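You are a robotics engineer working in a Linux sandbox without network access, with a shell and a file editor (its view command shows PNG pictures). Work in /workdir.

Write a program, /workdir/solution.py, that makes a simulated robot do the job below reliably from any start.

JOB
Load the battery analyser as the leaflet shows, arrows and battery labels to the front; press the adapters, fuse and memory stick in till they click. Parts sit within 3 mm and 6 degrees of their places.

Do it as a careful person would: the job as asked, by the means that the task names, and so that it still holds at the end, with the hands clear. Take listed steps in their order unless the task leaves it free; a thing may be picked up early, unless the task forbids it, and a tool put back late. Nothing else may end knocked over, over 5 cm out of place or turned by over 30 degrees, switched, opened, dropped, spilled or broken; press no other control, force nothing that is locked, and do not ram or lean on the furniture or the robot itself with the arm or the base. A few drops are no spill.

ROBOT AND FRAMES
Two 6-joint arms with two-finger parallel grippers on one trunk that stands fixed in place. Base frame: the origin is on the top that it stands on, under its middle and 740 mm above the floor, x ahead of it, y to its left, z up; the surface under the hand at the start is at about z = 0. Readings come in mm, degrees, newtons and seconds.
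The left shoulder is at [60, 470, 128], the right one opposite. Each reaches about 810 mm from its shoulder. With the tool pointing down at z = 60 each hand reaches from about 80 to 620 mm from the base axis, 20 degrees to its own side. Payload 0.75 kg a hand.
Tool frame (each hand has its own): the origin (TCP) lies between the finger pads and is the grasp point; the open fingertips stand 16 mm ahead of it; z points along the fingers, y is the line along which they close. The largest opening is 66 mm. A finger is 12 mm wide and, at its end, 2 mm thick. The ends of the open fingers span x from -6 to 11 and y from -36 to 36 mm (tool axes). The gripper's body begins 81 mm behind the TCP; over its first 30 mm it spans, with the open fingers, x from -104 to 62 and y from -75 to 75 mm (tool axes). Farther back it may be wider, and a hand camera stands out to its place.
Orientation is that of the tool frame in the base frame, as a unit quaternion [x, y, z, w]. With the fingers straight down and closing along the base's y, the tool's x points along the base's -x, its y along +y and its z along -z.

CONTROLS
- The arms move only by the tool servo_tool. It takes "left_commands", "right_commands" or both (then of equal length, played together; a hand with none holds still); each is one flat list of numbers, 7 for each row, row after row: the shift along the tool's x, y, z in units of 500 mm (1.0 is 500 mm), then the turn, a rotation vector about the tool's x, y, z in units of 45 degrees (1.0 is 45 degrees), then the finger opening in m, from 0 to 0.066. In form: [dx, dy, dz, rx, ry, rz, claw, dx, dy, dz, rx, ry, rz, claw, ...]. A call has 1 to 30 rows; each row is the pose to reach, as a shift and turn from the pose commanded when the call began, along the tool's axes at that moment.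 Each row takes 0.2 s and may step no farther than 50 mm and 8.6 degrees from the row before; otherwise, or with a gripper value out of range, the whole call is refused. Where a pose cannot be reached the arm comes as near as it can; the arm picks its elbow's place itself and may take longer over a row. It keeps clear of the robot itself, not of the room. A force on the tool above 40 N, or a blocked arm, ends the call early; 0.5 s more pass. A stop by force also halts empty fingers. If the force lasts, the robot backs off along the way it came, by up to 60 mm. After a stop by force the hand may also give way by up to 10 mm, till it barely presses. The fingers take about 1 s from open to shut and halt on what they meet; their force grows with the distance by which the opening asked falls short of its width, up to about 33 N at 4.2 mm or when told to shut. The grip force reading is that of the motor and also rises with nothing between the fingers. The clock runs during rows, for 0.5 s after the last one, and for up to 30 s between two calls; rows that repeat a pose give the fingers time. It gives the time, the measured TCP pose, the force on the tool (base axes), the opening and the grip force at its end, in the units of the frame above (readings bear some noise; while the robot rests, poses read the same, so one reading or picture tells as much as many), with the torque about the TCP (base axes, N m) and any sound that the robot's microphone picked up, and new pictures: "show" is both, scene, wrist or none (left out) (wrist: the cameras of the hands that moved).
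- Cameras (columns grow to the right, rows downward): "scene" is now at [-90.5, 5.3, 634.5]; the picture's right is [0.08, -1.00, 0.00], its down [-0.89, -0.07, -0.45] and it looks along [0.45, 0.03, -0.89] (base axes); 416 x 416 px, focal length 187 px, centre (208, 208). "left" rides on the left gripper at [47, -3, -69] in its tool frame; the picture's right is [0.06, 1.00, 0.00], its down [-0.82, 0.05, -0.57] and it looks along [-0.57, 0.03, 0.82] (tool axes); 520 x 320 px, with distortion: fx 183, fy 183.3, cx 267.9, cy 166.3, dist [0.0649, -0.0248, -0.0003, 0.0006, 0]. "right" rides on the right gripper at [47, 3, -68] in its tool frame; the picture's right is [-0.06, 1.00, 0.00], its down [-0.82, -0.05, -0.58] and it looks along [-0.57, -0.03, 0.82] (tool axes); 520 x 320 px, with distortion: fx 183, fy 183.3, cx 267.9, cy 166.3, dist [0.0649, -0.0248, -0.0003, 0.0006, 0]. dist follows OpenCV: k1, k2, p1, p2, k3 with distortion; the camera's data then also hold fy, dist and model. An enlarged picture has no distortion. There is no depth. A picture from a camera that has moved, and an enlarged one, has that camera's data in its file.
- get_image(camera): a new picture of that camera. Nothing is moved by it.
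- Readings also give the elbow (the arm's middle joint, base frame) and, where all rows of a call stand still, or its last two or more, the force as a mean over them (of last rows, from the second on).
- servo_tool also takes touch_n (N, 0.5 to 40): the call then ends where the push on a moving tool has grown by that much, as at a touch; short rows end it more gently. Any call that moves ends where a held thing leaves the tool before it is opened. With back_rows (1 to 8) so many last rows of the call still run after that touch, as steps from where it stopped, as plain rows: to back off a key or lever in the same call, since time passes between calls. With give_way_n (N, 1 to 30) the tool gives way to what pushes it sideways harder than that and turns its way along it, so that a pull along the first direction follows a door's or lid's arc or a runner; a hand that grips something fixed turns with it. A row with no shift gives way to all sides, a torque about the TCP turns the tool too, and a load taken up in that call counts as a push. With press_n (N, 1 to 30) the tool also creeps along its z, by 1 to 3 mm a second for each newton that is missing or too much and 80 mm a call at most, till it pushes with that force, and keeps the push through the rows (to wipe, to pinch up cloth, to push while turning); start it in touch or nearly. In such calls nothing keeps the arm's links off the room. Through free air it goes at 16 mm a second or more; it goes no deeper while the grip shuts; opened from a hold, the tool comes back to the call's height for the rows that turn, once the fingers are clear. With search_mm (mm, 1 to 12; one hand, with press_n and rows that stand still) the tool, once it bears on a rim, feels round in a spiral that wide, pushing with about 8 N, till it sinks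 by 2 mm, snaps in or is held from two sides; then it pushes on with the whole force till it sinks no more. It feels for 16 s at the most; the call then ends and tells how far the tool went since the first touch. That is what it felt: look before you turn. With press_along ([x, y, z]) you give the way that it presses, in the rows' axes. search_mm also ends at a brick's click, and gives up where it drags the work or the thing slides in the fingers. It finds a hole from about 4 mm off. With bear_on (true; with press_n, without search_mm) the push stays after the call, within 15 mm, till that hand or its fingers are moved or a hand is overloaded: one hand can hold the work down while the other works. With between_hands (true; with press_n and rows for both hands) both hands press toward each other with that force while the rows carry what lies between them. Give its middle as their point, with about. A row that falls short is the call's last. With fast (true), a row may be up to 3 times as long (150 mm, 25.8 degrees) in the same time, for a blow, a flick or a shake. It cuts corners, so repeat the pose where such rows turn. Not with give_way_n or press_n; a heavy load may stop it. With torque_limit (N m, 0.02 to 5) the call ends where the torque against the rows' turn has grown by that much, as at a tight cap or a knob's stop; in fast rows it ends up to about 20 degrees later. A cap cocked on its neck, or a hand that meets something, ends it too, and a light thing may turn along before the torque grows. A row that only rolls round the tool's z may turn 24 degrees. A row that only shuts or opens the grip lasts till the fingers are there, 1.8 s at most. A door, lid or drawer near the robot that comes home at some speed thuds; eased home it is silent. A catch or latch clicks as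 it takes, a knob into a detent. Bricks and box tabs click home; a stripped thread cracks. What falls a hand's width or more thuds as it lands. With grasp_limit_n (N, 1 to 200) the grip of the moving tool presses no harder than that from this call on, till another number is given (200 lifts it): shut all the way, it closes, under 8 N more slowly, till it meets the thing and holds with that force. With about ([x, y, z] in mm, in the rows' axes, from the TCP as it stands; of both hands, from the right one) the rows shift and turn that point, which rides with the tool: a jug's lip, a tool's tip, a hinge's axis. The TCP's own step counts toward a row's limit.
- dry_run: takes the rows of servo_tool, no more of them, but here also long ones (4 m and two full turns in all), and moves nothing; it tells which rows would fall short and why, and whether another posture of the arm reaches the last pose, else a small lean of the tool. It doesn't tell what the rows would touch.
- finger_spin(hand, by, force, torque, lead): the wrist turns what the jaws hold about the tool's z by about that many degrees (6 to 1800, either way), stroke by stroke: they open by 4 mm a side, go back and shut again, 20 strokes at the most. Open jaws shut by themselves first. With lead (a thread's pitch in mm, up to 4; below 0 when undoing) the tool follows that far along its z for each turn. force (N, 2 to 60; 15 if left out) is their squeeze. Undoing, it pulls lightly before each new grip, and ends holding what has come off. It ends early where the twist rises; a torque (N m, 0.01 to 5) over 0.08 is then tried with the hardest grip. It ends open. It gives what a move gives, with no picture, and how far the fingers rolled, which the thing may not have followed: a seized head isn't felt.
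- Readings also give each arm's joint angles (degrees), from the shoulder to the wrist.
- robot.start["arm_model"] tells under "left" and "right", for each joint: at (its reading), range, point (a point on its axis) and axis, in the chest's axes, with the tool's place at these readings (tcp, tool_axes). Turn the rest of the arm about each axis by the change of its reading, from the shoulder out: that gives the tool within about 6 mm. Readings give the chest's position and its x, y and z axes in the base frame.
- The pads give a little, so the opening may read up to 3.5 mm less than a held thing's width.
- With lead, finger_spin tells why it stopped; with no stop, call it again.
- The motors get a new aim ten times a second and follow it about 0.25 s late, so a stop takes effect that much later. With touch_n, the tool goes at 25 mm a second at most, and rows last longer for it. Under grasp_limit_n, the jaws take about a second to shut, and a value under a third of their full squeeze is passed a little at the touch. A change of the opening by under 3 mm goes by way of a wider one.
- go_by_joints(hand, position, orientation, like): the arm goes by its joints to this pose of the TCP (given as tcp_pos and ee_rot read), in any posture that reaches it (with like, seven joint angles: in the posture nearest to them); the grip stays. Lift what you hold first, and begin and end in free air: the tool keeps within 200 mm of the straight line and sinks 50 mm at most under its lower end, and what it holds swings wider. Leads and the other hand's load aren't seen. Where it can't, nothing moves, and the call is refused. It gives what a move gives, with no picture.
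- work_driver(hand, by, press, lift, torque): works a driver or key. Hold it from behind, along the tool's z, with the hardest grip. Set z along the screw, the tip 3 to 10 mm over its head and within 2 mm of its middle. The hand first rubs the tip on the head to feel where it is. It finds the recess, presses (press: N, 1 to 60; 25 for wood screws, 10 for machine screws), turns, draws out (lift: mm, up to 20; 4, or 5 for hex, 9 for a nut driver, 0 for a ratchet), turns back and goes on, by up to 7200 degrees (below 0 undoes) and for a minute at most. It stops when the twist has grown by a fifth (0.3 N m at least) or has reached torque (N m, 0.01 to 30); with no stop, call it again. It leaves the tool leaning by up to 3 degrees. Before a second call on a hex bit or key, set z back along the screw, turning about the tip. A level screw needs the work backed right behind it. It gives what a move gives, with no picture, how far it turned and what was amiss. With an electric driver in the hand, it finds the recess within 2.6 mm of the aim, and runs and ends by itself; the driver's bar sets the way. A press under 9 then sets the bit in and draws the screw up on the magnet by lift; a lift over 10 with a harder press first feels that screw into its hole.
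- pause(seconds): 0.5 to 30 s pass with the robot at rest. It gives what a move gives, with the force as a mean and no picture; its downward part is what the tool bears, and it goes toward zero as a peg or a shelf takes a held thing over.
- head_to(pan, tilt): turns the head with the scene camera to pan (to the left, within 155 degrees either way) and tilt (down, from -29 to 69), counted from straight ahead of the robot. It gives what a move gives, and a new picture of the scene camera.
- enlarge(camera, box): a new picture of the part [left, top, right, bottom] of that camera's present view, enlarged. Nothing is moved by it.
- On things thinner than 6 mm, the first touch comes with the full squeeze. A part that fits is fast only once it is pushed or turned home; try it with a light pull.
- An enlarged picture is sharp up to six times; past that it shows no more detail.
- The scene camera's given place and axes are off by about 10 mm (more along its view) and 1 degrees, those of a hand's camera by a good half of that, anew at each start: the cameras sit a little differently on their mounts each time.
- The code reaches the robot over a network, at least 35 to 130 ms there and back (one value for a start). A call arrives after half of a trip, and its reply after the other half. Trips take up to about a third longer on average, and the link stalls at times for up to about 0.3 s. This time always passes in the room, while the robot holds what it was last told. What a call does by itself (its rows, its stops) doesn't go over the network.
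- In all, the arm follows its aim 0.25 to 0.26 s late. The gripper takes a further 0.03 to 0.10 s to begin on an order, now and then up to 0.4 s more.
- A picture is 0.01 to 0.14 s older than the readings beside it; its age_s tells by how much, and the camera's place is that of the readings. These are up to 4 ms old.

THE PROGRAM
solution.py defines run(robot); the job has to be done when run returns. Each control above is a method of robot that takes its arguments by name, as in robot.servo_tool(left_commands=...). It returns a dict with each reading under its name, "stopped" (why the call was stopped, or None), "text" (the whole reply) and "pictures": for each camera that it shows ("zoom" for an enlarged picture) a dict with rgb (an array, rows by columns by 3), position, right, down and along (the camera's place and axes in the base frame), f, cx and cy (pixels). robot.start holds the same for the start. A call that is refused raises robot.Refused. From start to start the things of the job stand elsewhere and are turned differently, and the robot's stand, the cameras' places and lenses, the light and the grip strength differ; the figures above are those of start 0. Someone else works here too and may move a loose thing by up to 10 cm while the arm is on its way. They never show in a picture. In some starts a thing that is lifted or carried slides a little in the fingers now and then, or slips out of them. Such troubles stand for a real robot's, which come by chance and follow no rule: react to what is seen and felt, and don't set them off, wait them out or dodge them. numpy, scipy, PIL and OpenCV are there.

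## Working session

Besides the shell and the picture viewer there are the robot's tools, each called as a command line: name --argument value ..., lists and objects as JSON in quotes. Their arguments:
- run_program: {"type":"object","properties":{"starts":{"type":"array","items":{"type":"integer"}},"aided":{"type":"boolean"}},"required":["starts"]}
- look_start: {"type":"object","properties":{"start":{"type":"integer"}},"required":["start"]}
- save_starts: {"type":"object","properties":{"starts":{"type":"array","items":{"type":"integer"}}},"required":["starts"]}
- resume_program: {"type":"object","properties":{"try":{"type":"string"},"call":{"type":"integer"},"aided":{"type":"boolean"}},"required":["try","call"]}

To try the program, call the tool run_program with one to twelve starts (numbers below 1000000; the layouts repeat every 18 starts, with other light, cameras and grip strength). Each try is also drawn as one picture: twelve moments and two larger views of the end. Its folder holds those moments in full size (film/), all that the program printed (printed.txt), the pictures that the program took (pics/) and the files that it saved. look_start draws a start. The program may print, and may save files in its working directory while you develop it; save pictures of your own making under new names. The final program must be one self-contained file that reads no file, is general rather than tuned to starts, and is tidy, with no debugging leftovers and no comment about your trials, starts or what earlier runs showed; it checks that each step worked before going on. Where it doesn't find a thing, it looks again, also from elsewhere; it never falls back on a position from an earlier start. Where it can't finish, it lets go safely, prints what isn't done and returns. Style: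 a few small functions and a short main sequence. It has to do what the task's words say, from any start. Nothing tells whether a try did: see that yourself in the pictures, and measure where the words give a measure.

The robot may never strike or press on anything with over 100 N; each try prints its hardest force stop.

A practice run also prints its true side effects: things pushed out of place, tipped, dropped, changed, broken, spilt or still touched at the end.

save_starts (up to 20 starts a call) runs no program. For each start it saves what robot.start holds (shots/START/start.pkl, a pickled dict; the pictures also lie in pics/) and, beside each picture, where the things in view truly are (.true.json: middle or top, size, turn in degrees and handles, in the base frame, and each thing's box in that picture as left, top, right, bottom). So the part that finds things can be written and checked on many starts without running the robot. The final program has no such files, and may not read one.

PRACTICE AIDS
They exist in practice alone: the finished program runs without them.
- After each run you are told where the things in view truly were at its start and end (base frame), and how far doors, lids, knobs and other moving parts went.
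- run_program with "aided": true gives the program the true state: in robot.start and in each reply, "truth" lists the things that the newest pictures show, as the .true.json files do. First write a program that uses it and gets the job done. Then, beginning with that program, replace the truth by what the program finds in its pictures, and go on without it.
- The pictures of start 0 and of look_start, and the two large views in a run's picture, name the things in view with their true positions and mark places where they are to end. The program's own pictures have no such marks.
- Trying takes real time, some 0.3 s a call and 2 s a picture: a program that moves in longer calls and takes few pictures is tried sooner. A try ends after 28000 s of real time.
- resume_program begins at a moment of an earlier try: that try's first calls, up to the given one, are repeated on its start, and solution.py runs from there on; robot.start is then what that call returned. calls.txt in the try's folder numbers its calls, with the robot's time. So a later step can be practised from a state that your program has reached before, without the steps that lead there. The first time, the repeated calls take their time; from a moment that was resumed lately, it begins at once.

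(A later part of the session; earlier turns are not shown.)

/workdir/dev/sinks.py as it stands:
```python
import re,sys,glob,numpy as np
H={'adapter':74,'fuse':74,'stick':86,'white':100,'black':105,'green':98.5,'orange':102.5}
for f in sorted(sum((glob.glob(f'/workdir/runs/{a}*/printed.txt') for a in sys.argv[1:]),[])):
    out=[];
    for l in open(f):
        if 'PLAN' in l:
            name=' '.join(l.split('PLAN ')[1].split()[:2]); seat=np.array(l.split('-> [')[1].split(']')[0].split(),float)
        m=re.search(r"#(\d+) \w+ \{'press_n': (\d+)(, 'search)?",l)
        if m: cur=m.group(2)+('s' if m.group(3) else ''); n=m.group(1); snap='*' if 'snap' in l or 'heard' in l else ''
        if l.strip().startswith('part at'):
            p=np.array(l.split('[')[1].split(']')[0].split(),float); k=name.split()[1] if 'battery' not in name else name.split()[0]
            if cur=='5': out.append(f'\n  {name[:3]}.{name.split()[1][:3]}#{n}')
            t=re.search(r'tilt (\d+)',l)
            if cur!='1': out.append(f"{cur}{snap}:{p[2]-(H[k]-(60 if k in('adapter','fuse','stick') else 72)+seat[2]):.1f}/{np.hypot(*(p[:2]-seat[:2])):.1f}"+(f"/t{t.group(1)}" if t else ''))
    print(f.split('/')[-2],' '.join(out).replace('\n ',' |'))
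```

```bash
cd /workdir; cat dev/p.sh; dev/p.sh 023_start1 330 470 220
```

```text
#!/bin/bash
# p.sh RUN FROM TO : the printed lines between two call numbers
awk -v a=$2 -v b=$3 '{ if (match($0,/#[0-9]+/)) n=substr($0,RSTART+1,RLENGTH-1)+0; if (n>=a && n<=b) print }' /workdir/runs/$1/printed.txt | grep -v "^      [a-z]* \(battery\|adapter\|fuse\|stick\) \[" | sed 's/  */ /g; s/\[ /[/g' | cut -c1-${4:-150}
 #333 in_hand a0.82 .85/130 b.85/130 [-22. -113.1 137.9 0.2 -0. -0.1] true [-22. -113. 138. 0.] tilt 0 w 4.5
 settle x3 [0.3 -0.3 -0.6]
 #340 in_hand a0.79 .85/125 b.85/125 [-21.4 -113.1 121.5 0.1 0.3 -0. ] true [-21. -113. 122. 0.] tilt 0 w 4.5
 #341 right {'press_n': 5} F [-1.3, -4.9, 4.2] w 4.5 []
 part at [-20.9 -112.3 101.3 0.3 0.1 0.1] true [-21. -112. 102. 0.] tilt 1
 #342 right {'press_n': 1} F [-0.4, -2.2, 7.0] w 4.5 []
 part at [-21.1 -112.3 101.3 0.3 0.2 0.1] true [-21. -112. 103. 0.] tilt 1
 #346 in_hand a0.80 .76/68 b.77/70 [-21.3 -112.4 101.5 0.2 0.7 0.2] true [-21. -112. 102. 0.] tilt 1 w 4.5
 #350 look_at a0.82 .80/44 [-21.7 -112.3 102.4 -0.1 0.3 -0.6] true [-22. -112. 103. 0.] tilt 0
#350 t=530 PLAN blade fuse right w 9.0 z [-0.17, -0.05, -0.98] -> [48. -85. 60. 0. 0. 180.] z [0.0, 0.17, -0.98] q [57. 25. 82. 8. 63. 141.]
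 #354 look_at a0.74 .14/37 b.98/40 .39/63 .39/63 .97/38 .99/39 [156.6 -392.9 14.9 -0.3 -0.4 -70.5] true [156. -391. 14. -71.] tilt 0
 #358 look_at a0.77 .79/39 .82/39 [157. -394.3 15.7 0.1 -0.1 -71. ] true [156. -391. 14. -71.] tilt 0
#363 t=552 PLAN blade fuse right w 8.7 z [-0.17, -0.06, -0.98] -> [48. -85. 60. 0. 0. 180.] z [0.0, 0.17, -0.98] q [58. 26. 83. 7. 62. 142.]
 #370 in_hand a0.76 .40/50 b.68/52 .19/67 .19/67 .71/52 [46. -86.2 106.2 1.1 -3.8 179.3] true [46. -86. 108. 180.] tilt 1 w 7.7
 settle x4 [-0.5 0.1 1.6]
 #378 in_hand a0.81 .77/46 b.78/47 [47.3 -84.9 89.8 -0.3 0.5 179.9] true [48. -85. 91. 180.] tilt 3 w 7.7
 #379 right {'press_n': 5} F [-1.9, -2.6, 8.3] w 7.7 []
 part at [47.8 -84.4 78.2 0.2 -0.4 -179.7] true [48. -84. 80. -179.] tilt 3
 #380 right {'press_n': 20} F [-2.8, -7.3, 23.2] w 7.7 []
 part at [47.8 -84.5 74.1 0.4 0.4 -179.6] true [48. -84. 76. -179.] tilt 2
 #381 right {'press_n': 20, 'search_mm': 3} F [14.5, 1.9, 9.5] w 7.7 ['the right tool went since the first touch: [-1.5, -0.5, 0.2]']
 part at [46.8 -84.6 74.5 -3.6 -3.7 175.3] true [48. -85. 77. 176.] tilt 3
 #382 right {'press_n': 27} F [9.5, -7.9, 28.4] w 7.7 []
 part at [46.7 -84.6 74.3 -4.2 -4.6 175.7] true [47. -85. 77. 177.] tilt 3
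 #383 right {'press_n': 1} F [11.9, -2.6, 0.9] w 7.7 []
 part at [46.4 -84.4 74.6 -3.6 -3.7 175.8] true [47. -85. 77. 177.] tilt 3
blade fuse: it does not go home
#385 t=603 PLAN blade fuse right w 8.7 z [0.06, 0.18, -0.98] -> [48. -85. 60. 0. 0. 180.] z [0.01, 0.14, -0.99] q [58. 26. 81. 6. 65. 142.]
 #392 in_hand a0.69 .43/50 b.41/47 .18/61 .18/61 .44/50 [57.6 -80.4 102.7 1.6 -0.8 -177.6] true [55. -83. 104. -179.] tilt 3 w 7.7
 settle x4 [-0.1 -0.4 -0.8]
 #400 in_hand a0.77 .45/48 b.46/48 [48.2 -86.7 87.1 -0. -0. -179.9] true [45. -89. 88. 178.] tilt 2 w 7.7
 settle x2 [0.4 0. -0.2]
 #406 in_hand a0.76 .47/47 b.47/47 [48.3 -84.8 88.1 -0.5 -0.2 180. ] true [45. -87. 89. 178.] tilt 2 w 7.7
 #407 right {'press_n': 5} F [1.0, -0.5, 7.5] w 7.7 []
 part at [47.7 -84.2 78. 0.4 0.3 -180. ] true [44. -86. 79. 178.] tilt 2
 #408 right {'press_n': 20} F [-3.7, -7.8, 22.8] w 7.7 []
 part at [47.9 -84.1 74.5 -0.7 -1. 180. ] true [45. -86. 76. 178.] tilt 2
 #409 right {'press_n': 20, 'search_mm': 3} F [-1.0, -16.3, 12.7] w 7.7 ['the right tool went since the first touch: [-0.9, -0.2, 0.1]']
 part at [47.3 -83.7 74.8 -2.3 -2.8 177.6] true [44. -87. 76. 176.] tilt 1
 #410 right {'press_n': 27} F [0.5, -15.6, 29.9] w 7.7 []
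 part at [47.5 -83.5 74.6 -2.5 -3.3 177.4] true [44. -86. 76. 176.] tilt 1
 #411 right {'press_n': 1} F [3.0, -8.3, 3.1] w 8.1 []
 part at [47.3 -83.4 74.8 -1.9 -2.4 177.4] true [44. -86. 76. 176.] tilt 1
blade fuse: it does not go home
#413 t=653 PLAN blade fuse right w 9.1 z [0.02, 0.17, -0.99] -> [48. -85. 60. 0. 0. 0.] z [0.01, -0.14, -0.99] q [62. 37. 63. -3. 85. -30.]
 #421 in_hand a0.44 .84/31 b.84/31 .26/45 .26/45 .84/31 [47.3 -83.5 103.4 1.1 -0.2 0.1] true [54. -82. 104. 1.] tilt 3 w 8.1
 settle x5 [-0.1 0.2 0.7]
 #430 in_hand a0.40 .83/32 b.83/32 [47.9 -84.7 88.6 -0. -0.1 0. ] true [55. -83. 89. 0.] tilt 2 w 8.1
 #431 right {'press_n': 5} F [-0.3, -1.2, 7.3] w 8.1 []
 part at [48.2 -84.5 75.1 0.1 -0.2 -0.1] true [55. -83. 76. 0.] tilt 2
 #432 right {'press_n': 20} F [0.1, 2.1, 24.1] w 7.9 []
 part at [48.9 -83.6 74.9 1.1 -0.7 0.1] true [55. -82. 76. 1.] tilt 3
 #433 right {'press_n': 20, 'search_mm': 3} F [9.5, 16.7, 11.9] w 7.5 ['the right tool went since the first touch: [-0.7, -1.0, 0.1]']
 part at [48. -84.5 75.1 1.1 -0.7 0.6] true [55. -83. 76. 1.] tilt 4
 #434 right {'press_n': 27} F [0.1, 0.3, 30.0] w 7.5 []
 part at [48. -84.7 74.7 2. -1.3 -0. ] true [55. -83. 76. 1.] tilt 5
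 #435 right {'press_n': 1} F [-3.4, -8.3, 4.0] w 7.5 []
 part at [47.3 -86.6 75.3 0.9 -0.8 -0.3] true [54. -85. 76. 0.] tilt 3
blade fuse: it does not go home
#436 t=705 PLAN blade fuse right w 8.5 z [0.01, -0.15, -0.99] -> [48. -85. 60. 0. 0. 0.] z [0.01, -0.15, -0.99] q [62. 39. 60. -3. 87. -32.]
 #443 in_hand a0.48 .84/32 b.84/32 .26/46 .26/46 .84/32 [47.9 -86. 99.1 -0.2 0. 0.4] true [55. -85. 100. 1.] tilt 2 w 7.5
 settle x4 [-0. 0.2 0.9]
 #451 in_hand a0.39 .81/33 b.81/33 [47.9 -84.8 88.8 0.1 -0.3 0. ] true [55. -83. 90. 0.] tilt 2 w 7.5
 #452 right {'press_n': 5} F [-0.2, -2.0, 7.4] w 7.5 []
 part at [48.4 -83.9 75.1 0.3 -0.3 0. ] true [55. -82. 76. 0.] tilt 3
 #453 right {'press_n': 20} F [-1.1, -2.8, 23.3] w 7.5 []
 part at [48.9 -83.4 74.8 1.1 -0.7 0.2] true [55. -82. 76. 0.] tilt 4
 #454 right {'press_n': 20, 'search_mm': 3} F [9.6, 17.1, 11.9] w 7.5 ['the right tool went since the first touch: [-1.2, -1.8, 0.1]']
 part at [47.5 -84.8 74.9 1.1 -0.6 0.6] true [54. -83. 76. 1.] tilt 4
 #455 right {'press_n': 27} F [3.1, 3.0, 30.4] w 7.8 []
 part at [47.5 -85. 74.6 2.2 -1.3 0.2] true [54. -84. 76. 1.] tilt 5
 #456 right {'press_n': 1} F [-4.1, -8.7, 4.0] w 7.7 []
 part at [47.6 -88.4 75. 0.9 -0.6 -0.2] true [54. -87. 76. 0.] tilt 3
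blade fuse: it does not go home
#457 t=747 PLAN blade fuse right w 8.7 z [0.0, -0.15, -0.99] -> [48. -85. 60. 0. 0. 180.] z [-0.01, 0.15, -0.99] q [57. 26. 81. 7. 64. 141.]
 #465 in_hand a0.70 .43/51 b.39/48 .15/63 .15/63 .43/51 [57.4 -82.4 101. -0. 0.4 -176.8] true [54. -85. 102. -179.] tilt 2 w 7.7
 settle x5 [0.2 0.2 0.7]
END calls 825 t 1339 cpu 175 setbacks ['#383 it does not go home', '#411 it does not go home', '#435 it does not go home', '#456 it does not go home', '#485 it does not go home', '#506 it does not go home', '#562 it does
```

```bash
cd /workdir; python3 dev/sinks.py 023_start1; ls runs/023_start1; wc -l src/*
```

```text
023_start1  | blu.ada#67 5:5.5/0.4/t1 20*:-0.4/0.2/t0  | red.ada#101 5:5.9/0.5/t1 20*:0.1/0.5/t1  | yel.ada#137 5:5.3/0.4/t1 20*:-0.6/0.5/t0  | gre.ada#172 5:4.2/0.2/t0 20*:-0.9/0.4/t0  | whi.bat#211 5:13.0/2.3/t1 9s:-1.8/2.9/t1  | bla.bat#258 5:13.7/0.2/t0 9s:-0.6/1.5/t1  | gre.bat#304 5:12.0/0.5/t1 9s:-0.7/0.4/t1  | ora.bat#341 5:-1.2/1.1/t1  | bla.fus#379 5:4.2/0.6/t3 20:0.1/0.5/t2 20s:0.5/1.3/t3 27:0.3/1.4/t3  | bla.fus#407 5:4.0/0.9/t2 20:0.5/0.9/t2 20s:0.8/1.5/t1 27:0.6/1.6/t1  | bla.fus#431 5:1.1/0.5/t2 20:0.9/1.7/t3 20s:1.1/0.5/t4 27:0.7/0.3/t5  | bla.fus#452 5:1.1/1.2/t3 20:0.8/1.8/t4 20s:0.9/0.5/t4 27:0.6/0.5/t5  | bla.fus#481 5:4.8/0.4/t2 20:0.8/0.8/t1 20s:0.6/1.6/t2 27:0.5/1.7/t2  | bla.fus#502 5:-1.0/1.2/t2 20:-2.0/4.5/t1 20s:-1.9/1.2/t1 27:-5.0/7.7/t1  | bla.fus#523 5:3.7/0.8/t1  | bla.fus#558 5:-0.3/1.9/t2 20:-1.1/7.7/t1 20s:-1.0/9.3/t1 27:-1.6/20.4/t1  | bla.fus#577 5:-0.8/2.6/t0 20:-1.2/8.6/t1 20s:-1.3/11.3/t0 27:-1.9/22.1/t1  | bla.fus#597 5:-1.1/0.4/t1  | bla.fus#640 5:0.6/1.5/t1 20:0.0/5.1/t1 20s:0.3/1.7/t1 27:-6.3/7.2/t6  | bla.fus#670 5:-0.8/1.8/t1 20:-1.2/5.5/t2 20s:-1.1/2.6/t1 27:-2.8/7.0/t4  | bla.fus#689 5:-0.9/2.5/t1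 20:-1.4/6.3/t1 20s:-1.1/9.6/t1 27:-4.2/18.6/t7  | bla.fus#752 5:0.7/2.0/t2 20:0.3/5.1/t3 20s:0.6/7.7/t2 27:0.9/14.1/t4  | bla.fus#790 5:7.1/0.7/t0 9s:6.9/0.2/t1
023_start13  | blu.ada#69 5:5.3/0.7/t1 20*:-0.2/0.7/t1  | red.ada#102 5:5.4/0.2/t0 20*:-0.1/0.1/t0  | yel.ada#138 5:5.2/0.4/t0 20*:-0.1/0.5/t0  | gre.ada#173 5:4.9/0.3/t1 20*:0.7/0.4/t0  | whi.bat#213 5:-2.5/1.6/t1  | bla.bat#249 5:-1.3/1.4/t1  | gre.bat#284 5:-1.6/1.1/t1  | ora.bat#317 5:-1.3/0.7/t0  | bla.fus#353 5:4.9/0.6/t1 20*:-0.9/0.3/t1  | mem.sti#384 5:2.9/0.4/t2 20*:-2.7/1.3/t2
023_start14  | blu.ada#69 5:5.8/0.5/t0 20*:-0.6/0.4/t0  | red.ada#115 5:4.7/0.5/t0 20*:0.0/0.4/t0  | yel.ada#154 5:6.0/0.4/t0 20*:-0.3/0.2/t0  | gre.ada#198 5:3.8/0.3/t1 20*:-0.5/0.4/t0  | whi.bat#236 5:-1.3/0.9/t1  | bla.bat#275 5:-1.2/1.1/t1  | gre.bat#320 5:-0.7/0.5/t0  | ora.bat#380 5:-1.6/0.5/t0  | bla.fus#914 5:4.5/0.5/t1 20*:-1.0/0.4/t1  | mem.sti#953 5:2.7/0.6/t2 20*:-2.5/0.6/t1
023_start17  | blu.ada#67 5:5.3/0.5/t0 20*:-1.0/0.4/t0  | red.ada#103 5:6.4/0.6/t0 20*:-0.3/0.4/t0  | yel.ada#138 5:5.7/0.8/t0 20*:-0.6/0.7/t0  | gre.ada#172 5:5.3/0.3/t0 20*:-0.5/0.4/t0  | whi.bat#221 5:12.9/1.3/t1 9s:-0.9/2.2/t0  | bla.bat#277 5:0.4/0.6/t1  | gre.bat#326 5:-0.7/0.5/t0  | ora.bat#360 5:13.7/0.8/t0 9s:-0.3/1.3/t1  | bla.fus#485 5:5.7/0.3/t1 20*:-1.3/1.3/t3  | mem.sti#519 5:4.4/0.8/t2 20*:-1.8/3.0/t4
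calls.txt
data.pkl
film
film.png
pics
printed.txt
solution.py
  162 src/a_geometry.py
  103 src/b_things.py
  252 src/c_vision.py
   83 src/d_kinematics.py
  142 src/e_arm.py
  145 src/f_bench.py
  134 src/g_locate.py
  150 src/h_plan.py
  205 src/i_handling.py
 1376 total
```

```bash
cd /workdir; cat src/a_geometry.py src/b_things.py
```

```text
"""Loads the battery analyser: adapters, batteries, fuse and memory stick, in the leaflet's order.

Lengths are in mm, angles in degrees, poses are 4x4 matrices (often stacked). The world frame lies on
the table under the middle of the analyser, x toward its back, y toward bay 1. Every camera is placed
in it by fitting the analyser's outline to its picture, so the job does not rest on the arms' readings.
"""
import itertools
from collections import Counter, namedtuple
from contextlib import suppress

import cv2
import numpy as np
from numpy.linalg import inv, norm
from scipy.optimize import least_squares
from scipy.spatial.transform import Rotation


class Setback(Exception):
    """A step did not work; the part is looked for again and tried anew."""


# ---------------------------------------------------------------- poses

X, Y, Z = np.eye(3)


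def pose(shift=(0, 0, 0), spin=(0, 0, 0)):
    """The pose with this shift and rotation vector."""
    shift, spin = np.broadcast_arrays(np.asarray(shift, float), np.asarray(spin, float))
    T = np.zeros(shift.shape[:-1] + (4, 4))
    turns = Rotation.from_rotvec(np.radians(spin.reshape(-1, 3))).as_matrix()
    T[..., :3, :3], T[..., :3, 3], T[..., 3, 3] = turns.reshape(shift.shape + (3,)), shift, 1
    return T


def turn(axis, degrees):
    return pose(spin=np.multiply.outer(degrees, axis))


def twist(T):
    """A pose as six numbers: shift and rotation vector."""
    spin = Rotation.from_matrix(T[..., :3, :3].reshape(-1, 3, 3)).as_rotvec(degrees=True)
    return np.concatenate([T[..., :3, 3], spin.reshape(T.shape[:-2] + (3,))], -1)


def about(pivot, twists):
    """The motions that these twists are in the pivot's frame."""
    return pivot @ pose(twists[..., :3], twists[..., 3:]) @ inv(pivot)


def apply(T, points):
    moved = np.asarray(points, float) @ np.swapaxes(T[..., :3, :3], -1, -2)
    return moved + (T[..., None, :3, 3] if np.ndim(points) > 1 else T[..., :3, 3])


def distance(a, b, lever=30.0):
    """How far two poses are apart, with their angle counted at a lever."""
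    return norm((a - b) * np.r_[np.full(3, lever / 2 ** 0.5), 1], axis=(-2, -1))


def unit(v):
    return v / np.maximum(norm(v, axis=-1, keepdims=True), 1e-9)


def grid(*axes):
    """All combinations of the given values, one to a row."""
    return np.stack(np.meshgrid(*axes, indexing="ij"), -1).reshape(-1, len(axes)).astype(float)


def span(reach, step):
    return np.arange(-reach, reach + step / 2, step)


# ---------------------------------------------------------------- shapes

DARK, LIGHT, ANY = 1, -1, 0      # how a thing shows against what lies round it
EDGE = np.dtype([("point", float, 3), ("along", float, 3), ("face", float, 3), ("other", float, 3),
                 ("radius", float), ("shade", float), ("length", float), ("printed", bool), ("crease", bool),
                 ("colour", float, 3)])
# solids: six planes each; skin: points and normals on the faces; edges: samples of what a camera sees
Shape = namedtuple("Shape", "solids skin edges")


def join(*shapes):
    return Shape(*(np.concatenate(field) for field in zip(*shapes)))


def moved(T, shape):
    edges = shape.edges.copy()
    edges["point"] = apply(T, edges["point"])
    for name in ("along", "face", "other"):
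        edges[name] = edges[name] @ T[:3, :3].T
    skin = np.c_[apply(T, shape.skin[:, :3]), shape.skin[:, 3:] @ T[:3, :3].T]
    return Shape(shape.solids @ inv(T), skin, edges)


def edge(a, b, face, other, shade, radius=0.0, printed=False, crease=False):
    length = norm(b - a) - 2 * radius - 1.0
    count = int(np.clip(length / 3.0, 3, max(24, length / 9))) if length > 0.5 else 0
    along = unit(b - a)
    return np.array([((a + b) / 2 + along * length * ((i + 0.5) / count - 0.5), along, face, other, radius, shade,
                      length / count, printed, crease, 0) for i in range(count)], EDGE)


def wedge(z0, foot, z1, top, shade=None, radius=0.0, corner=None, standing=False, crease=False, gap=8.0):
    """A solid between two level rectangles (x0, x1, y0, y1); with a shade its edges are looked for."""
    corners = np.array([[[(r[i], r[2 + j], z) for r, z in ((foot, z0), (top, z1))] for j in (0, 1)]
                        for i in (0, 1)], float)
    planes, skin, edges = {}, [], [np.zeros(0, EDGE)]
    for axis, side in itertools.product(range(3), (0, 1)):
        (a, b), (c, d) = corners.take(side, axis)
        normal = unit(np.cross(d - a, c - b))
        normal *= np.sign(normal[axis]) * (2 * side - 1)
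        planes[axis, side] = np.r_[normal, -normal @ a]
        counts = [int(max(norm(e), norm(f)) / gap) + 2 for e, f in ((b - a, d - c), (c - a, d - b))]
        s, t = grid(*(np.linspace(0, 1, min(n, 24)) for n in counts)).T[:, :, None]
        points = (a + (b - a) * s) * (1 - t) + (c + (d - c) * s) * t
        skin.append(np.c_[points, np.tile(normal, (len(points), 1))])
    for one, two in itertools.combinations(planes, 2):
        if shade is not None and one[0] != two[0]:
            a, b = corners.take(two[1], two[0]).take(one[1], one[0])
            rounding = 0.0 if standing and two == (2, 0) else corner if corner and two[0] < 2 else radius
            edges.append(edge(a, b, planes[one][:3], planes[two][:3], shade, rounding, crease=crease))
    return Shape(np.array([list(planes.values())]), np.vstack(skin), np.concatenate(edges))


def rectangle(x, y, depth, width):
    return x - depth / 2, x + depth / 2, y - width / 2, y + width / 2


def box(x, y, depth, width, z0, z1, *looks, **options):
    outline = rectangle(x, y, depth, width)
    return wedge(z0, outline, z1, outline, *looks, **options)


def print_on_top(corners, z, shade):
    """A flat figure that faces up; its corners run anticlockwise."""
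    points = np.c_[corners, np.full(len(corners), z)]
    edges = [edge(a, b, Z, unit(np.cross(b - a, Z)), shade, printed=True)
             for a, b in zip(points, np.roll(points, -1, 0))]
    return Shape(np.zeros((0, 6, 4)), np.zeros((0, 6)), np.concatenate(edges))


def patch(x, y, depth, width, z, shade):
    x0, x1, y0, y1 = rectangle(x, y, depth, width)
    return print_on_top([(x0, y0), (x1, y0), (x1, y1), (x0, y1)], z, shade)


def clearance(points, solids):
    """The least distance of the points from the solids, below zero inside one."""
    heights = points @ solids[:, :, :3].reshape(-1, 3).T + solids[:, :, 3].ravel()
    return heights.reshape(points.shape[:-1] + (-1, 6)).max(-1).min((-1, -2))


def hidden(points, eye, solids):
    """Which of the points a solid hides from the eye."""
    here = np.einsum("pk,snk->psn", points, solids[:, :, :3]) + solids[:, :, 3] + 0.5
    drop = here - (solids[:, :, :3] @ eye + solids[:, :, 3] + 0.5)
    crossing = here / np.where(np.abs(drop) < 1e-9, 1e-9, drop)
    enter = np.where(drop > -1e-9, crossing, 0).max(-1)
    leave = np.where(drop > -1e-9, 1, crossing).min(-1)
    return (np.maximum(enter, 0) < np.minimum(leave, 1)).any(-1)


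# ---------------------------------------------------------------- the things of the job

BOARD_TOP, BODY_TOP = 8.0, 60.0
BAYS = [(-22.0, y) for y in (112.5, 37.5, -37.5, -112.5)]
FUSE_SOCKET, LOG_SOCKET = (48.0, -85.0), (48.0, -135.0)
FUSE_HOLDER, STICK_HOLDER = (75.0, -320.0), (75.0, -235.0)
# colour: width, height, holder
BATTERIES = {"white": (39, 56, (0, -235)), "black": (50, 66, (-75, -320)),
             "green": (34, 53, (0, -320)), "orange": (44, 61, (-75, -235))}


def socket(place, depth, width, z0, z1):
    return box(*place, depth, width, z0, z1, DARK, 2.6, standing=True)


ANALYSER = join(
    box(0, 0, 150, 330, BOARD_TOP, BODY_TOP, ANY, 4.7),
    patch(46, 0, 39, 105.7, BODY_TOP, DARK), patch(46, 0, 31.7, 98, BODY_TOP, LIGHT),
    *(socket(bay, 48.1, 66.1, BODY_TOP, 69.8) for bay in BAYS),
    socket(FUSE_SOCKET, 14, 30, BODY_TOP, 70), socket(LOG_SOCKET, 14, 22, BODY_TOP, 72),
    socket(FUSE_HOLDER, 16.3, 32.2, BOARD_TOP, 18), socket(STICK_HOLDER, 16.3, 24.1, BOARD_TOP, 20),
    *(socket(holder, 18.2, width + 10.2, BOARD_TOP, 25) for width, _, holder in BATTERIES.values()))
LANDMARKS = join(ANALYSER, box(0, 0, 240, 740, 0, BOARD_TOP, ANY, 1.8))
GROUND = join(box(0, 0, 240, 740, -50, BOARD_TOP), box(0, 0, 3000, 3000, -50, 0)).solids
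WALLS = join(box(490, 0, 200, 2000, 0, 900), box(0, 830, 1000, 400, 0, 260), box(0, -830, 1000, 400, 0, 260))
TABLE = np.stack(np.meshgrid(np.arange(-405, 378, 3.0), span(588, 3), BOARD_TOP), -1)[:, :, 0]
NOTHING = np.zeros((0, 6, 4))
LEAFLET = wedge(0, (0, 193, -210, 210), 265, (94, 99, -210, 210), ANY)
BAY_FLOOR, SLOT_FLOOR, ADAPTER_TOP = 60.0, 72.0, 88.0
GREY, WHITE = 135.0, (205, 205, 205)      # colours are given in a light where the board shows this grey
STEEL = np.array([0.95, 1.0, 1.05])
BOARD_SPOTS = grid(span(105, 15), span(350, 20), [BOARD_TOP])

# pose: where the part is to stand; depth: how far its foot goes in there; clicks: whether it latches
Seat = namedtuple("Seat", "pose depth clicks", defaults=(0, False))


class Part:
    """A loose thing. Its frame lies in the middle of its foot and is the world's when the part is in place."""

    def __init__(self, name, colour, size, radii, goal, holder=None, plug=None, marks=(), reversible=False):
        self.name, self.colour, self.size = name, np.array(colour) / GREY, np.array(size, float)
        self.goals = [goal._replace(pose=goal.pose @ turn(Z, yaw)) for yaw in (0, 180)[:1 + reversible]]
        self.holder = holder
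        self.middle = pose(Z * size[2] / 2)
        self.body = box(0, 0, *size[:2], plug[2] if plug else 0, size[2], ANY, *radii, crease=radii[0] < 2, gap=3.5)
        self.body.edges["colour"] = self.colour
        metal = [box(0, 0, *plug[:2], 0, plug[2], ANY, 0.9, gap=3.5)] if plug else []
        self.shape = join(self.body, *metal, *(mark for mark, _ in marks))
        self.paint = np.vstack([paint(self.body.skin, self.colour, marks), *(paint(m.skin, STEEL, ()) for m in metal)])
        self.pose = None      # where it stands; None while it is carried or lost
        self.loose = False    # whether it last lay about, in no socket
        self.home = False     # whether it was felt to go all the way into its seat

    @property
    def done(self):
        return self.home and self.pose is not None and any(distance(self.pose, g.pose, 20) < 3.5 for g in self.goals)


def paint(skin, colour, marks):
    """Rows of point, normal and colour on a body's faces, clear of their borders."""
    inward = np.clip(skin[:, :3].mean(0) - skin[:, :3], -1.5, 1.5) * (np.abs(skin[:, 3:]) < 0.5)
    rows = np.c_[skin[:, :3] + inward, skin[:, 3:], np.tile(colour, (len(skin), 1))]
    for mark, ink in marks:
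        e = mark.edges
        inside = (((rows[:, None, :3] - e["point"]) * e["other"]).sum(-1) < 0).all(1)
        rows[inside & (skin[:, 3:] @ e["face"][0] > 0.5), 6:] = np.array(ink) / GREY
    return rows


def seat(place, floor, mouth, clicks=False):
    return Seat(pose((*place, floor)), mouth - floor, clicks)


def adapter(name, colour, bay, kind):
    arrow = print_on_top([(-6.9, -7.0), (-6.9, 7.0), (-18.3, 0)], 28, LIGHT)
    slot = patch(0, 0, 6.2, BATTERIES[kind][0] + 0.5, 26.4, DARK)
    return Part(name + " adapter", colour, (40, 58, 28), (1.1, 2.3), seat(BAYS[bay - 1], BAY_FLOOR, 70, True),
                marks=[(slot, np.multiply(colour, 0.35)), (arrow, WHITE), (arrow, WHITE)])


def battery(kind, colour, bay, ink):
    width, height, holder = BATTERIES[kind]
    band = patch(0.88 * height, 0, 0.195 * height, width - 2, 3, LIGHT if ink is WHITE else DARK)
    margin, shade = (1.2, DARK) if colour is WHITE else (0, LIGHT)
    barcode = patch(0.187 * height, 0, 0.14 * height - 2 * margin, 0.56 * width - 2 * margin, 3, shade)
    return Part(kind + " battery", colour, (6, width, height), (0.7, 0.7), seat(BAYS[bay - 1], SLOT_FLOOR, ADAPTER_TOP),
                seat(holder, BOARD_TOP, 25),
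                marks=[(moved(turn(Y, -90), band), ink), (moved(turn(Y, -90), barcode), (150, 150, 150))])


def leaflet_steps():
    """The parts, in the order in which the leaflet puts them in."""
    return [adapter("blue", (48, 85, 162), 1, "white"), adapter("red", (170, 52, 48), 2, "black"),
            adapter("yellow", (200, 165, 42), 3, "green"), adapter("grey", (120, 125, 131), 4, "orange"),
            battery("white", WHITE, 1, (70, 85, 130)), battery("black", (52, 53, 56), 2, WHITE),
            battery("green", (72, 145, 92), 3, WHITE), battery("orange", (190, 102, 48), 4, (75, 55, 45)),
            Part("blade fuse", (195, 95, 150), (9, 28.8, 28), (0.5, 0.5), seat(FUSE_SOCKET, BODY_TOP, 70, True),
                 seat(FUSE_HOLDER, BOARD_TOP, 18), plug=(6, 21.4, 9.8), reversible=True),
            Part("memory stick", (108, 70, 160), (9, 18, 52), (2.3, 2.3), seat(LOG_SOCKET, BODY_TOP, 72, True),
                 seat(STICK_HOLDER, BOARD_TOP, 20), plug=(4.5, 12, 12))]
```

```bash
cd /workdir; cat src/c_vision.py src/d_kinematics.py
```

```text
# ---------------------------------------------------------------- fitting shapes to pictures

Outline = namedtuple("Outline", "points along out shade weight colour")
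# quality: the share of the outline that lies on edges; extent: how much outline shows
Fit = namedtuple("Fit", "pose quality extent info")


class View:
    """A picture and the pose of its camera."""

    def __init__(self, picture, camera, grey=GREY):
        self.camera = camera
        self.grey = grey      # how the board shows in this picture's light
        self.image = cv2.GaussianBlur(picture["rgb"].astype(np.float32), (0, 0), 0.8)
        self.size = np.array(self.image.shape[1::-1])
        self.focal = np.array([picture["f"], picture.get("fy", picture["f"])])
        self.centre = np.array([picture["cx"], picture["cy"]]) - 0.5
        self.lens = picture.get("dist", (0, 0, 0, 0, 0))

    @property
    def eye(self):
        return self.camera[:3, 3]

    def project(self, points):
        local = apply(inv(self.camera), points)
        xy = np.clip(local[..., :2] / np.maximum(local[..., 2:], 1e-3), -1.8, 1.8)
        r2 = np.minimum((xy ** 2).sum(-1, keepdims=True), 3.0)
        k1, k2, p1, p2, _ = self.lens
        skew = 2 * xy * (xy @ [p2, p1])[..., None] + r2 * [p2, p1]
        return (xy * (1 + k1 * r2 + k2 * r2 * r2) + skew) * self.focal + self.centre

    def pixels_per_mm(self, point):
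        return self.focal[0] / norm(point - self.eye, axis=-1)

    def shows(self, points, solids):
        pixels = self.project(points)
        shown = ((pixels > 3) & (pixels < self.size - 4)).all(-1) & ((points - self.eye) @ self.camera[:3, 2] > 10)
        shown[shown] = ~hidden(points[shown], self.eye, solids)
        return shown

    def slopes(self, blur):
        """The slopes of the log brightness per channel, across and down, in units of the blur."""
        smooth = cv2.GaussianBlur(np.log(self.image + 15), (0, 0), blur)
        return [slope * blur for slope in np.gradient(smooth, axis=(1, 0))]

    def balance(self, solids):
        """Takes the light from the board, if enough of it shows."""
        spots = BOARD_SPOTS[self.shows(BOARD_SPOTS, solids)]
        if len(spots) > 12:
            self.grey = np.median(sample(self.image, self.project(spots)[None])[0], axis=0)

    def colours(self, points):
        """The colours at rows of points, as multiples of the board's."""
        return sample(self.image, self.project(points)) / self.grey


def sample(image, pixels):
    pixels = pixels.astype(np.float32)
    return cv2.remap(image, pixels[..., 0], pixels[..., 1], cv2.INTER_LINEAR, borderMode=cv2.BORDER_REPLICATE)


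def read_camera(picture):
    camera = pose(picture["position"])
    camera[:3, :3] = Rotation.from_matrix(np.c_[picture["right"], picture["down"], picture["along"]]).as_matrix()
    return camera


def outline(view, shape, others):
    """The edge samples of a shape, given in the world frame, that the view should show."""
    e = shape.edges
    sight = unit(view.eye - e["point"])
    first, second = (sight * e["face"]).sum(1), (sight * e["other"]).sum(1)
    slant = np.minimum(first, second)
    glare = (e["shade"] == DARK) & (e["radius"] > 0) & (slant > 0.05) & (slant < 0.35)      # a dark wall may shine
    crease = e["crease"] & (slant > 0.1) | glare
    keep = np.where(e["printed"], first > 0.2, crease | (first * second < 0))
    probes = e["point"] + 1.5 * e["face"] * e["printed"][:, None]
    keep[keep] = view.shows(probes[keep], np.concatenate([shape.solids, others]))
    e, sight, crease = e[keep], sight[keep], crease[keep]
    corner = np.where(e["printed"][:, None], e["other"], e["face"] + e["other"])
    across = np.cross(e["along"], sight)
    out = unit(across) * np.sign((across * corner).sum(1))[:, None]
    points = e["point"] + e["radius"][:, None] * (np.where(crease[:, None], unit(corner), out) - corner)
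    weight = np.minimum(e["length"] * norm(across, axis=1) * view.pixels_per_mm(points) / 4, 1.5)
    return Outline(points, e["along"], out, e["shade"], weight * np.where(crease & e["crease"], 0.4, 1), e["colour"])


def image_lines(view, line, motion):
    """Pixels, tangents and outward normals of an outline after a motion."""
    pixels, ahead, outside = (view.project(apply(motion, line.points + 0.1 * d)) for d in (0, line.along, line.out))
    tangent = unit(ahead - pixels)
    normal = tangent[:, ::-1] * [1, -1]
    return pixels, tangent, normal * np.sign(((outside - pixels) * normal).sum(1))[:, None]


def contrast(steps, shade):
    """How strong colour steps are in the sense that the shade asks for."""
    return np.where(shade == ANY, np.sqrt((steps ** 2).mean(-1)), steps.mean(-1) * shade)


def match(view, line, motion, reach):
    """For each sample: pixels to the likeliest edge within reach, trust in it, and pixels per mm of motion."""
    pixels, tangent, normal = image_lines(view, line, motion)
    offsets = np.arange(-reach - 3, reach + 3.0)
    across = pixels[:, None] + offsets[:, None] * normal[:, None]
    profile = np.mean([sample(view.image, across + d * tangent[:, None]) for d in (-1.5, 0, 1.5)], 0)
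    step = np.maximum(contrast(profile[:, 3:] - profile[:, 1:-2], line.shade[:, None]), 0)
    before, here, after, offsets = step[:, :-2], step[:, 1:-1], step[:, 2:], offsets[3:-2]
    strength = here / (profile[:, 3:-2].mean(-1) + 15) * ((here >= before) & (here > after) & (here > 2))
    fitting, painted = np.ones_like(strength), line.colour.any(1)
    inside = likeness(profile[painted, :-5] / view.grey, line.colour[painted, None], 1.0, 2.2, glossy=True)
    fitting[painted] = np.clip(1.5 * inside, 0.1, 1)
    best = np.arange(len(pixels)), (np.sqrt(strength) * fitting * np.exp(-0.5 * (offsets / reach) ** 2)).argmax(1)
    bend = np.minimum(before[best] - 2 * here[best] + after[best], -1e-6)
    offset = offsets[best[1]] + np.clip(0.5 * (before[best] - after[best]) / bend, -0.5, 0.5)
    points = apply(motion, line.points)
    rates = np.stack([((view.project(points + 0.1 * axis) - pixels) * normal).sum(1) / 0.1 for axis in (X, Y, Z)], 1)
    return offset, np.minimum(strength[best] / 0.15, 1) * fitting[best] * line.weight, rates, points


def fit(views, shape, T, pivot, sigma, others, start=np.zeros(6), reaches=(8, 5, 3, 2, 2)):
    """Refines the pose T of a shape on the views' edges. Sigma is its doubt, in the pivot's frame."""
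    prior, total = np.diag(1 / np.asarray(sigma, float) ** 2), np.array(start, float)
    for n, reach in enumerate(reaches):
        if n % 2 == 0:
            drawn = about(pivot, total)
            lines = [(view, outline(view, moved(drawn @ T, shape), others)) for view in views]
            lines = [(view, line) for view, line in lines if len(line.points) > 3]
            if not lines:
                return Fit(T, 0.0, 0.0, prior)
        motion = about(pivot, total) @ inv(drawn)
        offset, trust, rates, points = map(np.concatenate, zip(*(match(*each, motion, reach) for each in lines)))
        rates = rates @ pivot[:3, :3]
        J = np.c_[rates, np.radians(np.cross(apply(inv(pivot), points) - total[:3], rates))]
        change = np.zeros(6)
        for scale in reach / np.array([1, 2, 3, 4, 4]):
            weights = trust / (1 + ((offset - J @ change) / scale) ** 2) ** 2 / (2 * scale) ** 2
            info = J.T @ (J * weights[:, None]) + prior
            change = np.linalg.solve(info, J.T @ (weights * offset) - prior @ total)
        spin = twist(pose(spin=change[3:]) @ pose(spin=total[3:]))[3:]
        total = np.r_[total[:3] + change[:3], spin]
    slack = np.maximum(0.45 * norm(rates, axis=1), 1)
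    agreed = (trust * np.exp(-0.5 * ((offset - J @ change) / slack) ** 2)).sum()
    extent = sum(line.weight.sum() for _, line in lines)
    return Fit(about(pivot, total) @ T, agreed / (extent + 2), extent, info)


def edge_scores(view, slopes, line, motions, most=150):
    """How well an outline lies on the picture's edges after each of the motions."""
    if len(line.points) < 4:
        return np.zeros(len(motions))
    line = Outline(*(field[::len(line.points) // most + 1] for field in line))
    normal = image_lines(view, line, pose())[2].astype(np.float32)
    pixels = view.project(apply(motions, line.points))
    steps = sample(slopes[0], pixels) * normal[:, :1] + sample(slopes[1], pixels) * normal[:, 1:]
    return np.clip(contrast(steps, line.shade) / 0.12, -0.3, 1) @ line.weight / line.weight.sum()


def best_apart(scores, places, gap, count):
    """The indices of the highest scores whose places lie at least a gap apart."""
    scores, chosen = scores.copy(), []
    while len(chosen) < count and np.isfinite(scores.max()):
        chosen.append(scores.argmax())
        scores[norm(places - places[chosen[-1]], axis=1) < gap] = -np.inf
    return chosen


def search(views, shape, T, pivot, sigma, others, twists, blur):
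    """Tries all these twists of the pose T and refines the best few."""
    scores = sum(edge_scores(view, view.slopes(blur), outline(view, moved(T, shape), others), about(pivot, twists))
                 for view in views)
    starts = [np.zeros(6)] + [twists[i] for i in best_apart(scores, twists / sigma, 0.8, 3)]
    return max((fit(views, shape, T, pivot, sigma, others, start) for start in starts), key=lambda f: f.quality)


def likeness(colours, colour, upward, shadow=0.33, glossy=False):
    """How well colours could be this one, on faces that are turned up by so much, in some shadow or sheen."""
    hue, usual = colour - colour.mean(-1, keepdims=True), 0.64 + 0.3 * upward
    strength = ((colours * hue).sum(-1) + 0.02 * usual) / ((hue * hue).sum(-1) + 0.02)
    sheen = np.clip(1.5 * norm(hue, axis=-1), 0.3, 0.8) if glossy else np.clip(norm(hue, axis=-1) - 0.1, 0, 0.15)
    colours = colours - np.clip(colours.mean(-1) - strength * colour.mean(-1), 0, sheen)[..., None]
    light = np.maximum((colours * colour).sum(-1) / (colour * colour).sum(-1), 0.01)
    tint = norm(colours - light[..., None] * colour, axis=-1) / (norm(colours, axis=-1) + 0.15)
    gain = np.log(light / usual)
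    return np.exp(-0.5 * ((tint / 0.1) ** 2 + (gain / np.where(gain < 0, shadow, 0.33)) ** 2))


def colour_scores(view, part, T, others, motions, close):
    """How much a part's colour shows on its faces, and how much just outside it, after each of the motions."""
    points, normals, colours = np.hsplit(part.paint, 3)
    points, normals = apply(T, points), normals @ T[:3, :3].T
    facing = (unit(view.eye - points) * normals).sum(1)
    shown = np.flatnonzero(facing > 0.1)
    shown = shown[::len(shown) // (400 if len(motions) == 1 else 70) + 1]
    shown = shown[view.shows(points[shown], np.concatenate([others, part.shape.solids @ inv(T)]))]
    body = moved(T, part.body)
    body.edges["crease"] = False
    rim = outline(view, body, np.concatenate([others, part.shape.solids[1:] @ inv(T)]))
    if len(shown) < 3 or len(rim.points) < 3:
        return np.zeros((2, len(motions)))
    outer = rim.points + rim.out * (0.5 + 2 / view.pixels_per_mm(rim.points))[:, None]
    shadow = 0.85 + 2 * np.exp(-np.abs(clearance(points[shown, None], others)) / 6) if close else 0.33
    seen = view.colours(apply(motions, points[shown]))
    inside = likeness(seen, colours[shown], normals[shown, 2], shadow, glossy=close)
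    outside = likeness(view.colours(apply(motions, outer)), part.colour, 0.5)
    return inside @ facing[shown] / facing[shown].sum(), outside.mean(1)


class Sighting:
    """Fits one part, by outline and colour, to some views."""

    def __init__(self, part, views, others):
        self.part, self.views, self.others = part, views, others
        self.close = views[0].eye[2] < 400      # a hand is near: its shadow and the part's sheen count
        self.slopes = [view.slopes(2.5 if self.close else 1.5) for view in views]

    def colours(self, T, motions):
        return np.mean([colour_scores(view, self.part, T, self.others, motions, self.close) for view in self.views], 0)

    def rough(self, T, motions):
        shape, (inner, outer) = moved(T, self.part.shape), self.colours(T, motions)
        edges = [edge_scores(view, slopes, outline(view, shape, self.others), motions)
                 for view, slopes in zip(self.views, self.slopes)]
        return np.mean(edges, 0) + 0.5 * (inner - outer)

    def refine(self, T, sigma, pivot=None, start=np.zeros(6)):
        """The fit from one rough pose; its quality counts colour too."""
        pivot = pose((T @ self.part.middle)[:3, 3]) if pivot is None else pivot
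        found = fit(self.views, self.part.shape, T, pivot, sigma, self.others, start, (5 + 2 * self.close, 4, 3, 2, 2))
        inner, outer = self.colours(found.pose, pose()[None])[:, 0]
        return found._replace(quality=found.quality * (0.45 + 0.7 * inner) * (1 - 0.15 * outer))

    def best(self, guesses, sigma, twists, pivot=None):
        """The best fit from rough poses, twisted about the pivot or their middles."""
        starts = []
        for T in guesses:
            scores = self.rough(T, about(pose((T @ self.part.middle)[:3, 3]) if pivot is None else pivot, twists))
            chosen = best_apart(scores, twists / np.abs(twists).max(0).clip(1), 0.3, 3 if len(guesses) < 5 else 1)
            starts += [(scores[i], T, twists[i]) for i in chosen]
        starts.sort(key=lambda start: -start[0])
        return max((self.refine(T, sigma, pivot, start) for _, T, start in starts[:12]), key=evidence)


def evidence(found):
    return (found.quality - 0.3) * found.extent


def unless(likely, other, factor):
    """The likely fit, unless the other one is clearly better, and by that factor."""
    return other if evidence(other) > factor * max(evidence(likely), 0) + 0.02 * likely.extent else likely


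# ---------------------------------------------------------------- the arms' build

SHOULDERS = {"left": np.array([60.0, 470.0, 128.0]), "right": np.array([60.0, -470.0, 128.0])}
UPPER_ARM, FOREARM, HAND = np.array([59.6, 0.0, 300.0]), 300.0, 199.7
JOINT_RANGE = np.array([(-120, 120), (-100, 66), (26, 170), (-120, 120), (20, 122), (-170, 170)]).T
FRICTION = np.array([0.13, 0.17, 0.13, 0.16, 0.18, 0.2])      # by how much an unloaded joint stays behind its aim
FRICTION_GAIN = np.array([0, 0.10, 0.09, 0, 0.08, 0])         # how that grows with 100 mm of lever
SAG = np.array([0, 0.24, 0.11, 0, 0.09, 0])                   # how a joint gives for 100 mm of lever
RUN_UP = np.array([0.5, 1.5, 1.0, 0.6, 0.8, 0.6])             # a move that surely takes up the friction
OPEN = 66.0
PINCH = pose((3.5, 0, 12))     # where the fingers press, in the tool frame
BACK_OFF = pose(-45 * Z)       # from a grasp to where the hand waits, in the tool frame
LIFT = pose(35 * Z)
DOWN = turn(Y, 180)


def forward(joints):
    """The tool's pose, seen from the shoulder."""
    q = np.moveaxis(joints, -1, 0)
    return (turn(Z, q[0]) @ turn(Y, q[1]) @ pose(UPPER_ARM) @ turn(Y, q[2] - 90) @ pose(FOREARM * X)
            @ turn(X, q[3]) @ turn(Y, q[4]) @ turn(X, q[5]) @ turn(Y, 90) @ pose(HAND * Z))


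def backward(T):
    """The joint angles for a tool pose; beyond reach they fall outside JOINT_RANGE."""
    def angle(a, b, opposite):
        return np.degrees(np.arccos(np.clip((a * a + b * b - opposite ** 2) / (2 * a * b), -1, 1)))

    def bearing(y, x):
        return np.degrees(np.arctan2(y, x))

    x, y, z = np.moveaxis(apply(T, -HAND * Z), -1, 0)
    upper, reach, kink = norm(UPPER_ARM), np.sqrt(x * x + y * y + z * z), bearing(UPPER_ARM[0], UPPER_ARM[2])
    waist = bearing(y, x)
    shoulder = bearing(np.hypot(x, y), z) - angle(upper, reach, FOREARM) - kink
    elbow = 180 - angle(upper, FOREARM, reach) + kink
    M = turn(Y, 90 - shoulder - elbow) @ turn(Z, -waist) @ T @ turn(Y, -90)
    return np.stack([waist, shoulder, elbow, bearing(M[..., 1, 0], -M[..., 2, 0]),
                     bearing(np.hypot(M[..., 1, 0], M[..., 2, 0]), M[..., 0, 0]),
                     bearing(M[..., 0, 1], M[..., 0, 2])], -1)


def aim_for(joints, sense):
    """The tool pose to command so that the soft joints, turning in this sense, come to rest at these angles."""
    upper, lower = np.radians(joints[..., 1]), np.radians(joints[..., 1] + joints[..., 2] - 90)
    elbow = UPPER_ARM[0] * np.cos(upper) + UPPER_ARM[2] * np.sin(upper)
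    wrist = elbow + FOREARM * np.cos(lower)
    weight = norm(apply(forward(joints), -110 * Z)[..., :2], axis=-1)
    levers = np.stack([weight - joint for joint in (0, 0, elbow, 0, wrist, 0)], -1) / 100
    return forward(joints - SAG * levers + sense * (FRICTION + FRICTION_GAIN * np.abs(levers)))


def joint_room(joints):
    """How far the tightest joint is from the end of its range."""
    return np.minimum(joints - JOINT_RANGE[0], JOINT_RANGE[1] - joints).min(-1)


FINGER = join(wedge(-19.5, (-13.8, 16, 3.5, 17.6), 16, (-1, 9, 0, 1.55), DARK, gap=5.0),
              wedge(-45, (-30, 26, 5, 27), -19.5, (-15, 17, 2.8, 18.4)),
              wedge(-73, (-24, 20, 4, 28), -45, (-30, 26, 4, 28)))
PALM = join(box(-2, 0, 44, 150, -97, -73), box(-13, 0, 50, 44, -200, -73, gap=12.0),
            box(-86, 0, 48, 48, -137, -96), box(41, 0, 42, 18, -86, -68))
# the head's pole and the arms' feet, in the base frame
STAND = join(wedge(0, rectangle(0, 0, 56, 50), 550, rectangle(-185, 0, 56, 50)), box(0, 0, 100, 100, 0, 14),
             *(box(x, y, depth, width, 0, height) for y in (470, -470) for x, depth, width, height in (
                 (60, 190, 190, 10), (60, 120, 120, 85), (60, 70, 70, 170), (-70, 135, 105, 65))))


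def fingers(opening):
    finger = moved(pose(Y * opening / 2), FINGER)
    return join(finger, moved(np.diag([1.0, -1, 1, 1]), finger))


def gripper_points(opening):
    return join(fingers(opening), PALM).skin[:, :3]


def leeway(tool, points, solids):
    """How clear points of the tool keep of solids, less a doubt that grows away from the fingertips."""
    doubt = np.minimum(0.5 + 0.08 * np.abs(16 - points[:, 2]), 8)
    return (clearance(apply(tool, points)[:, None], solids) - doubt).min()
```

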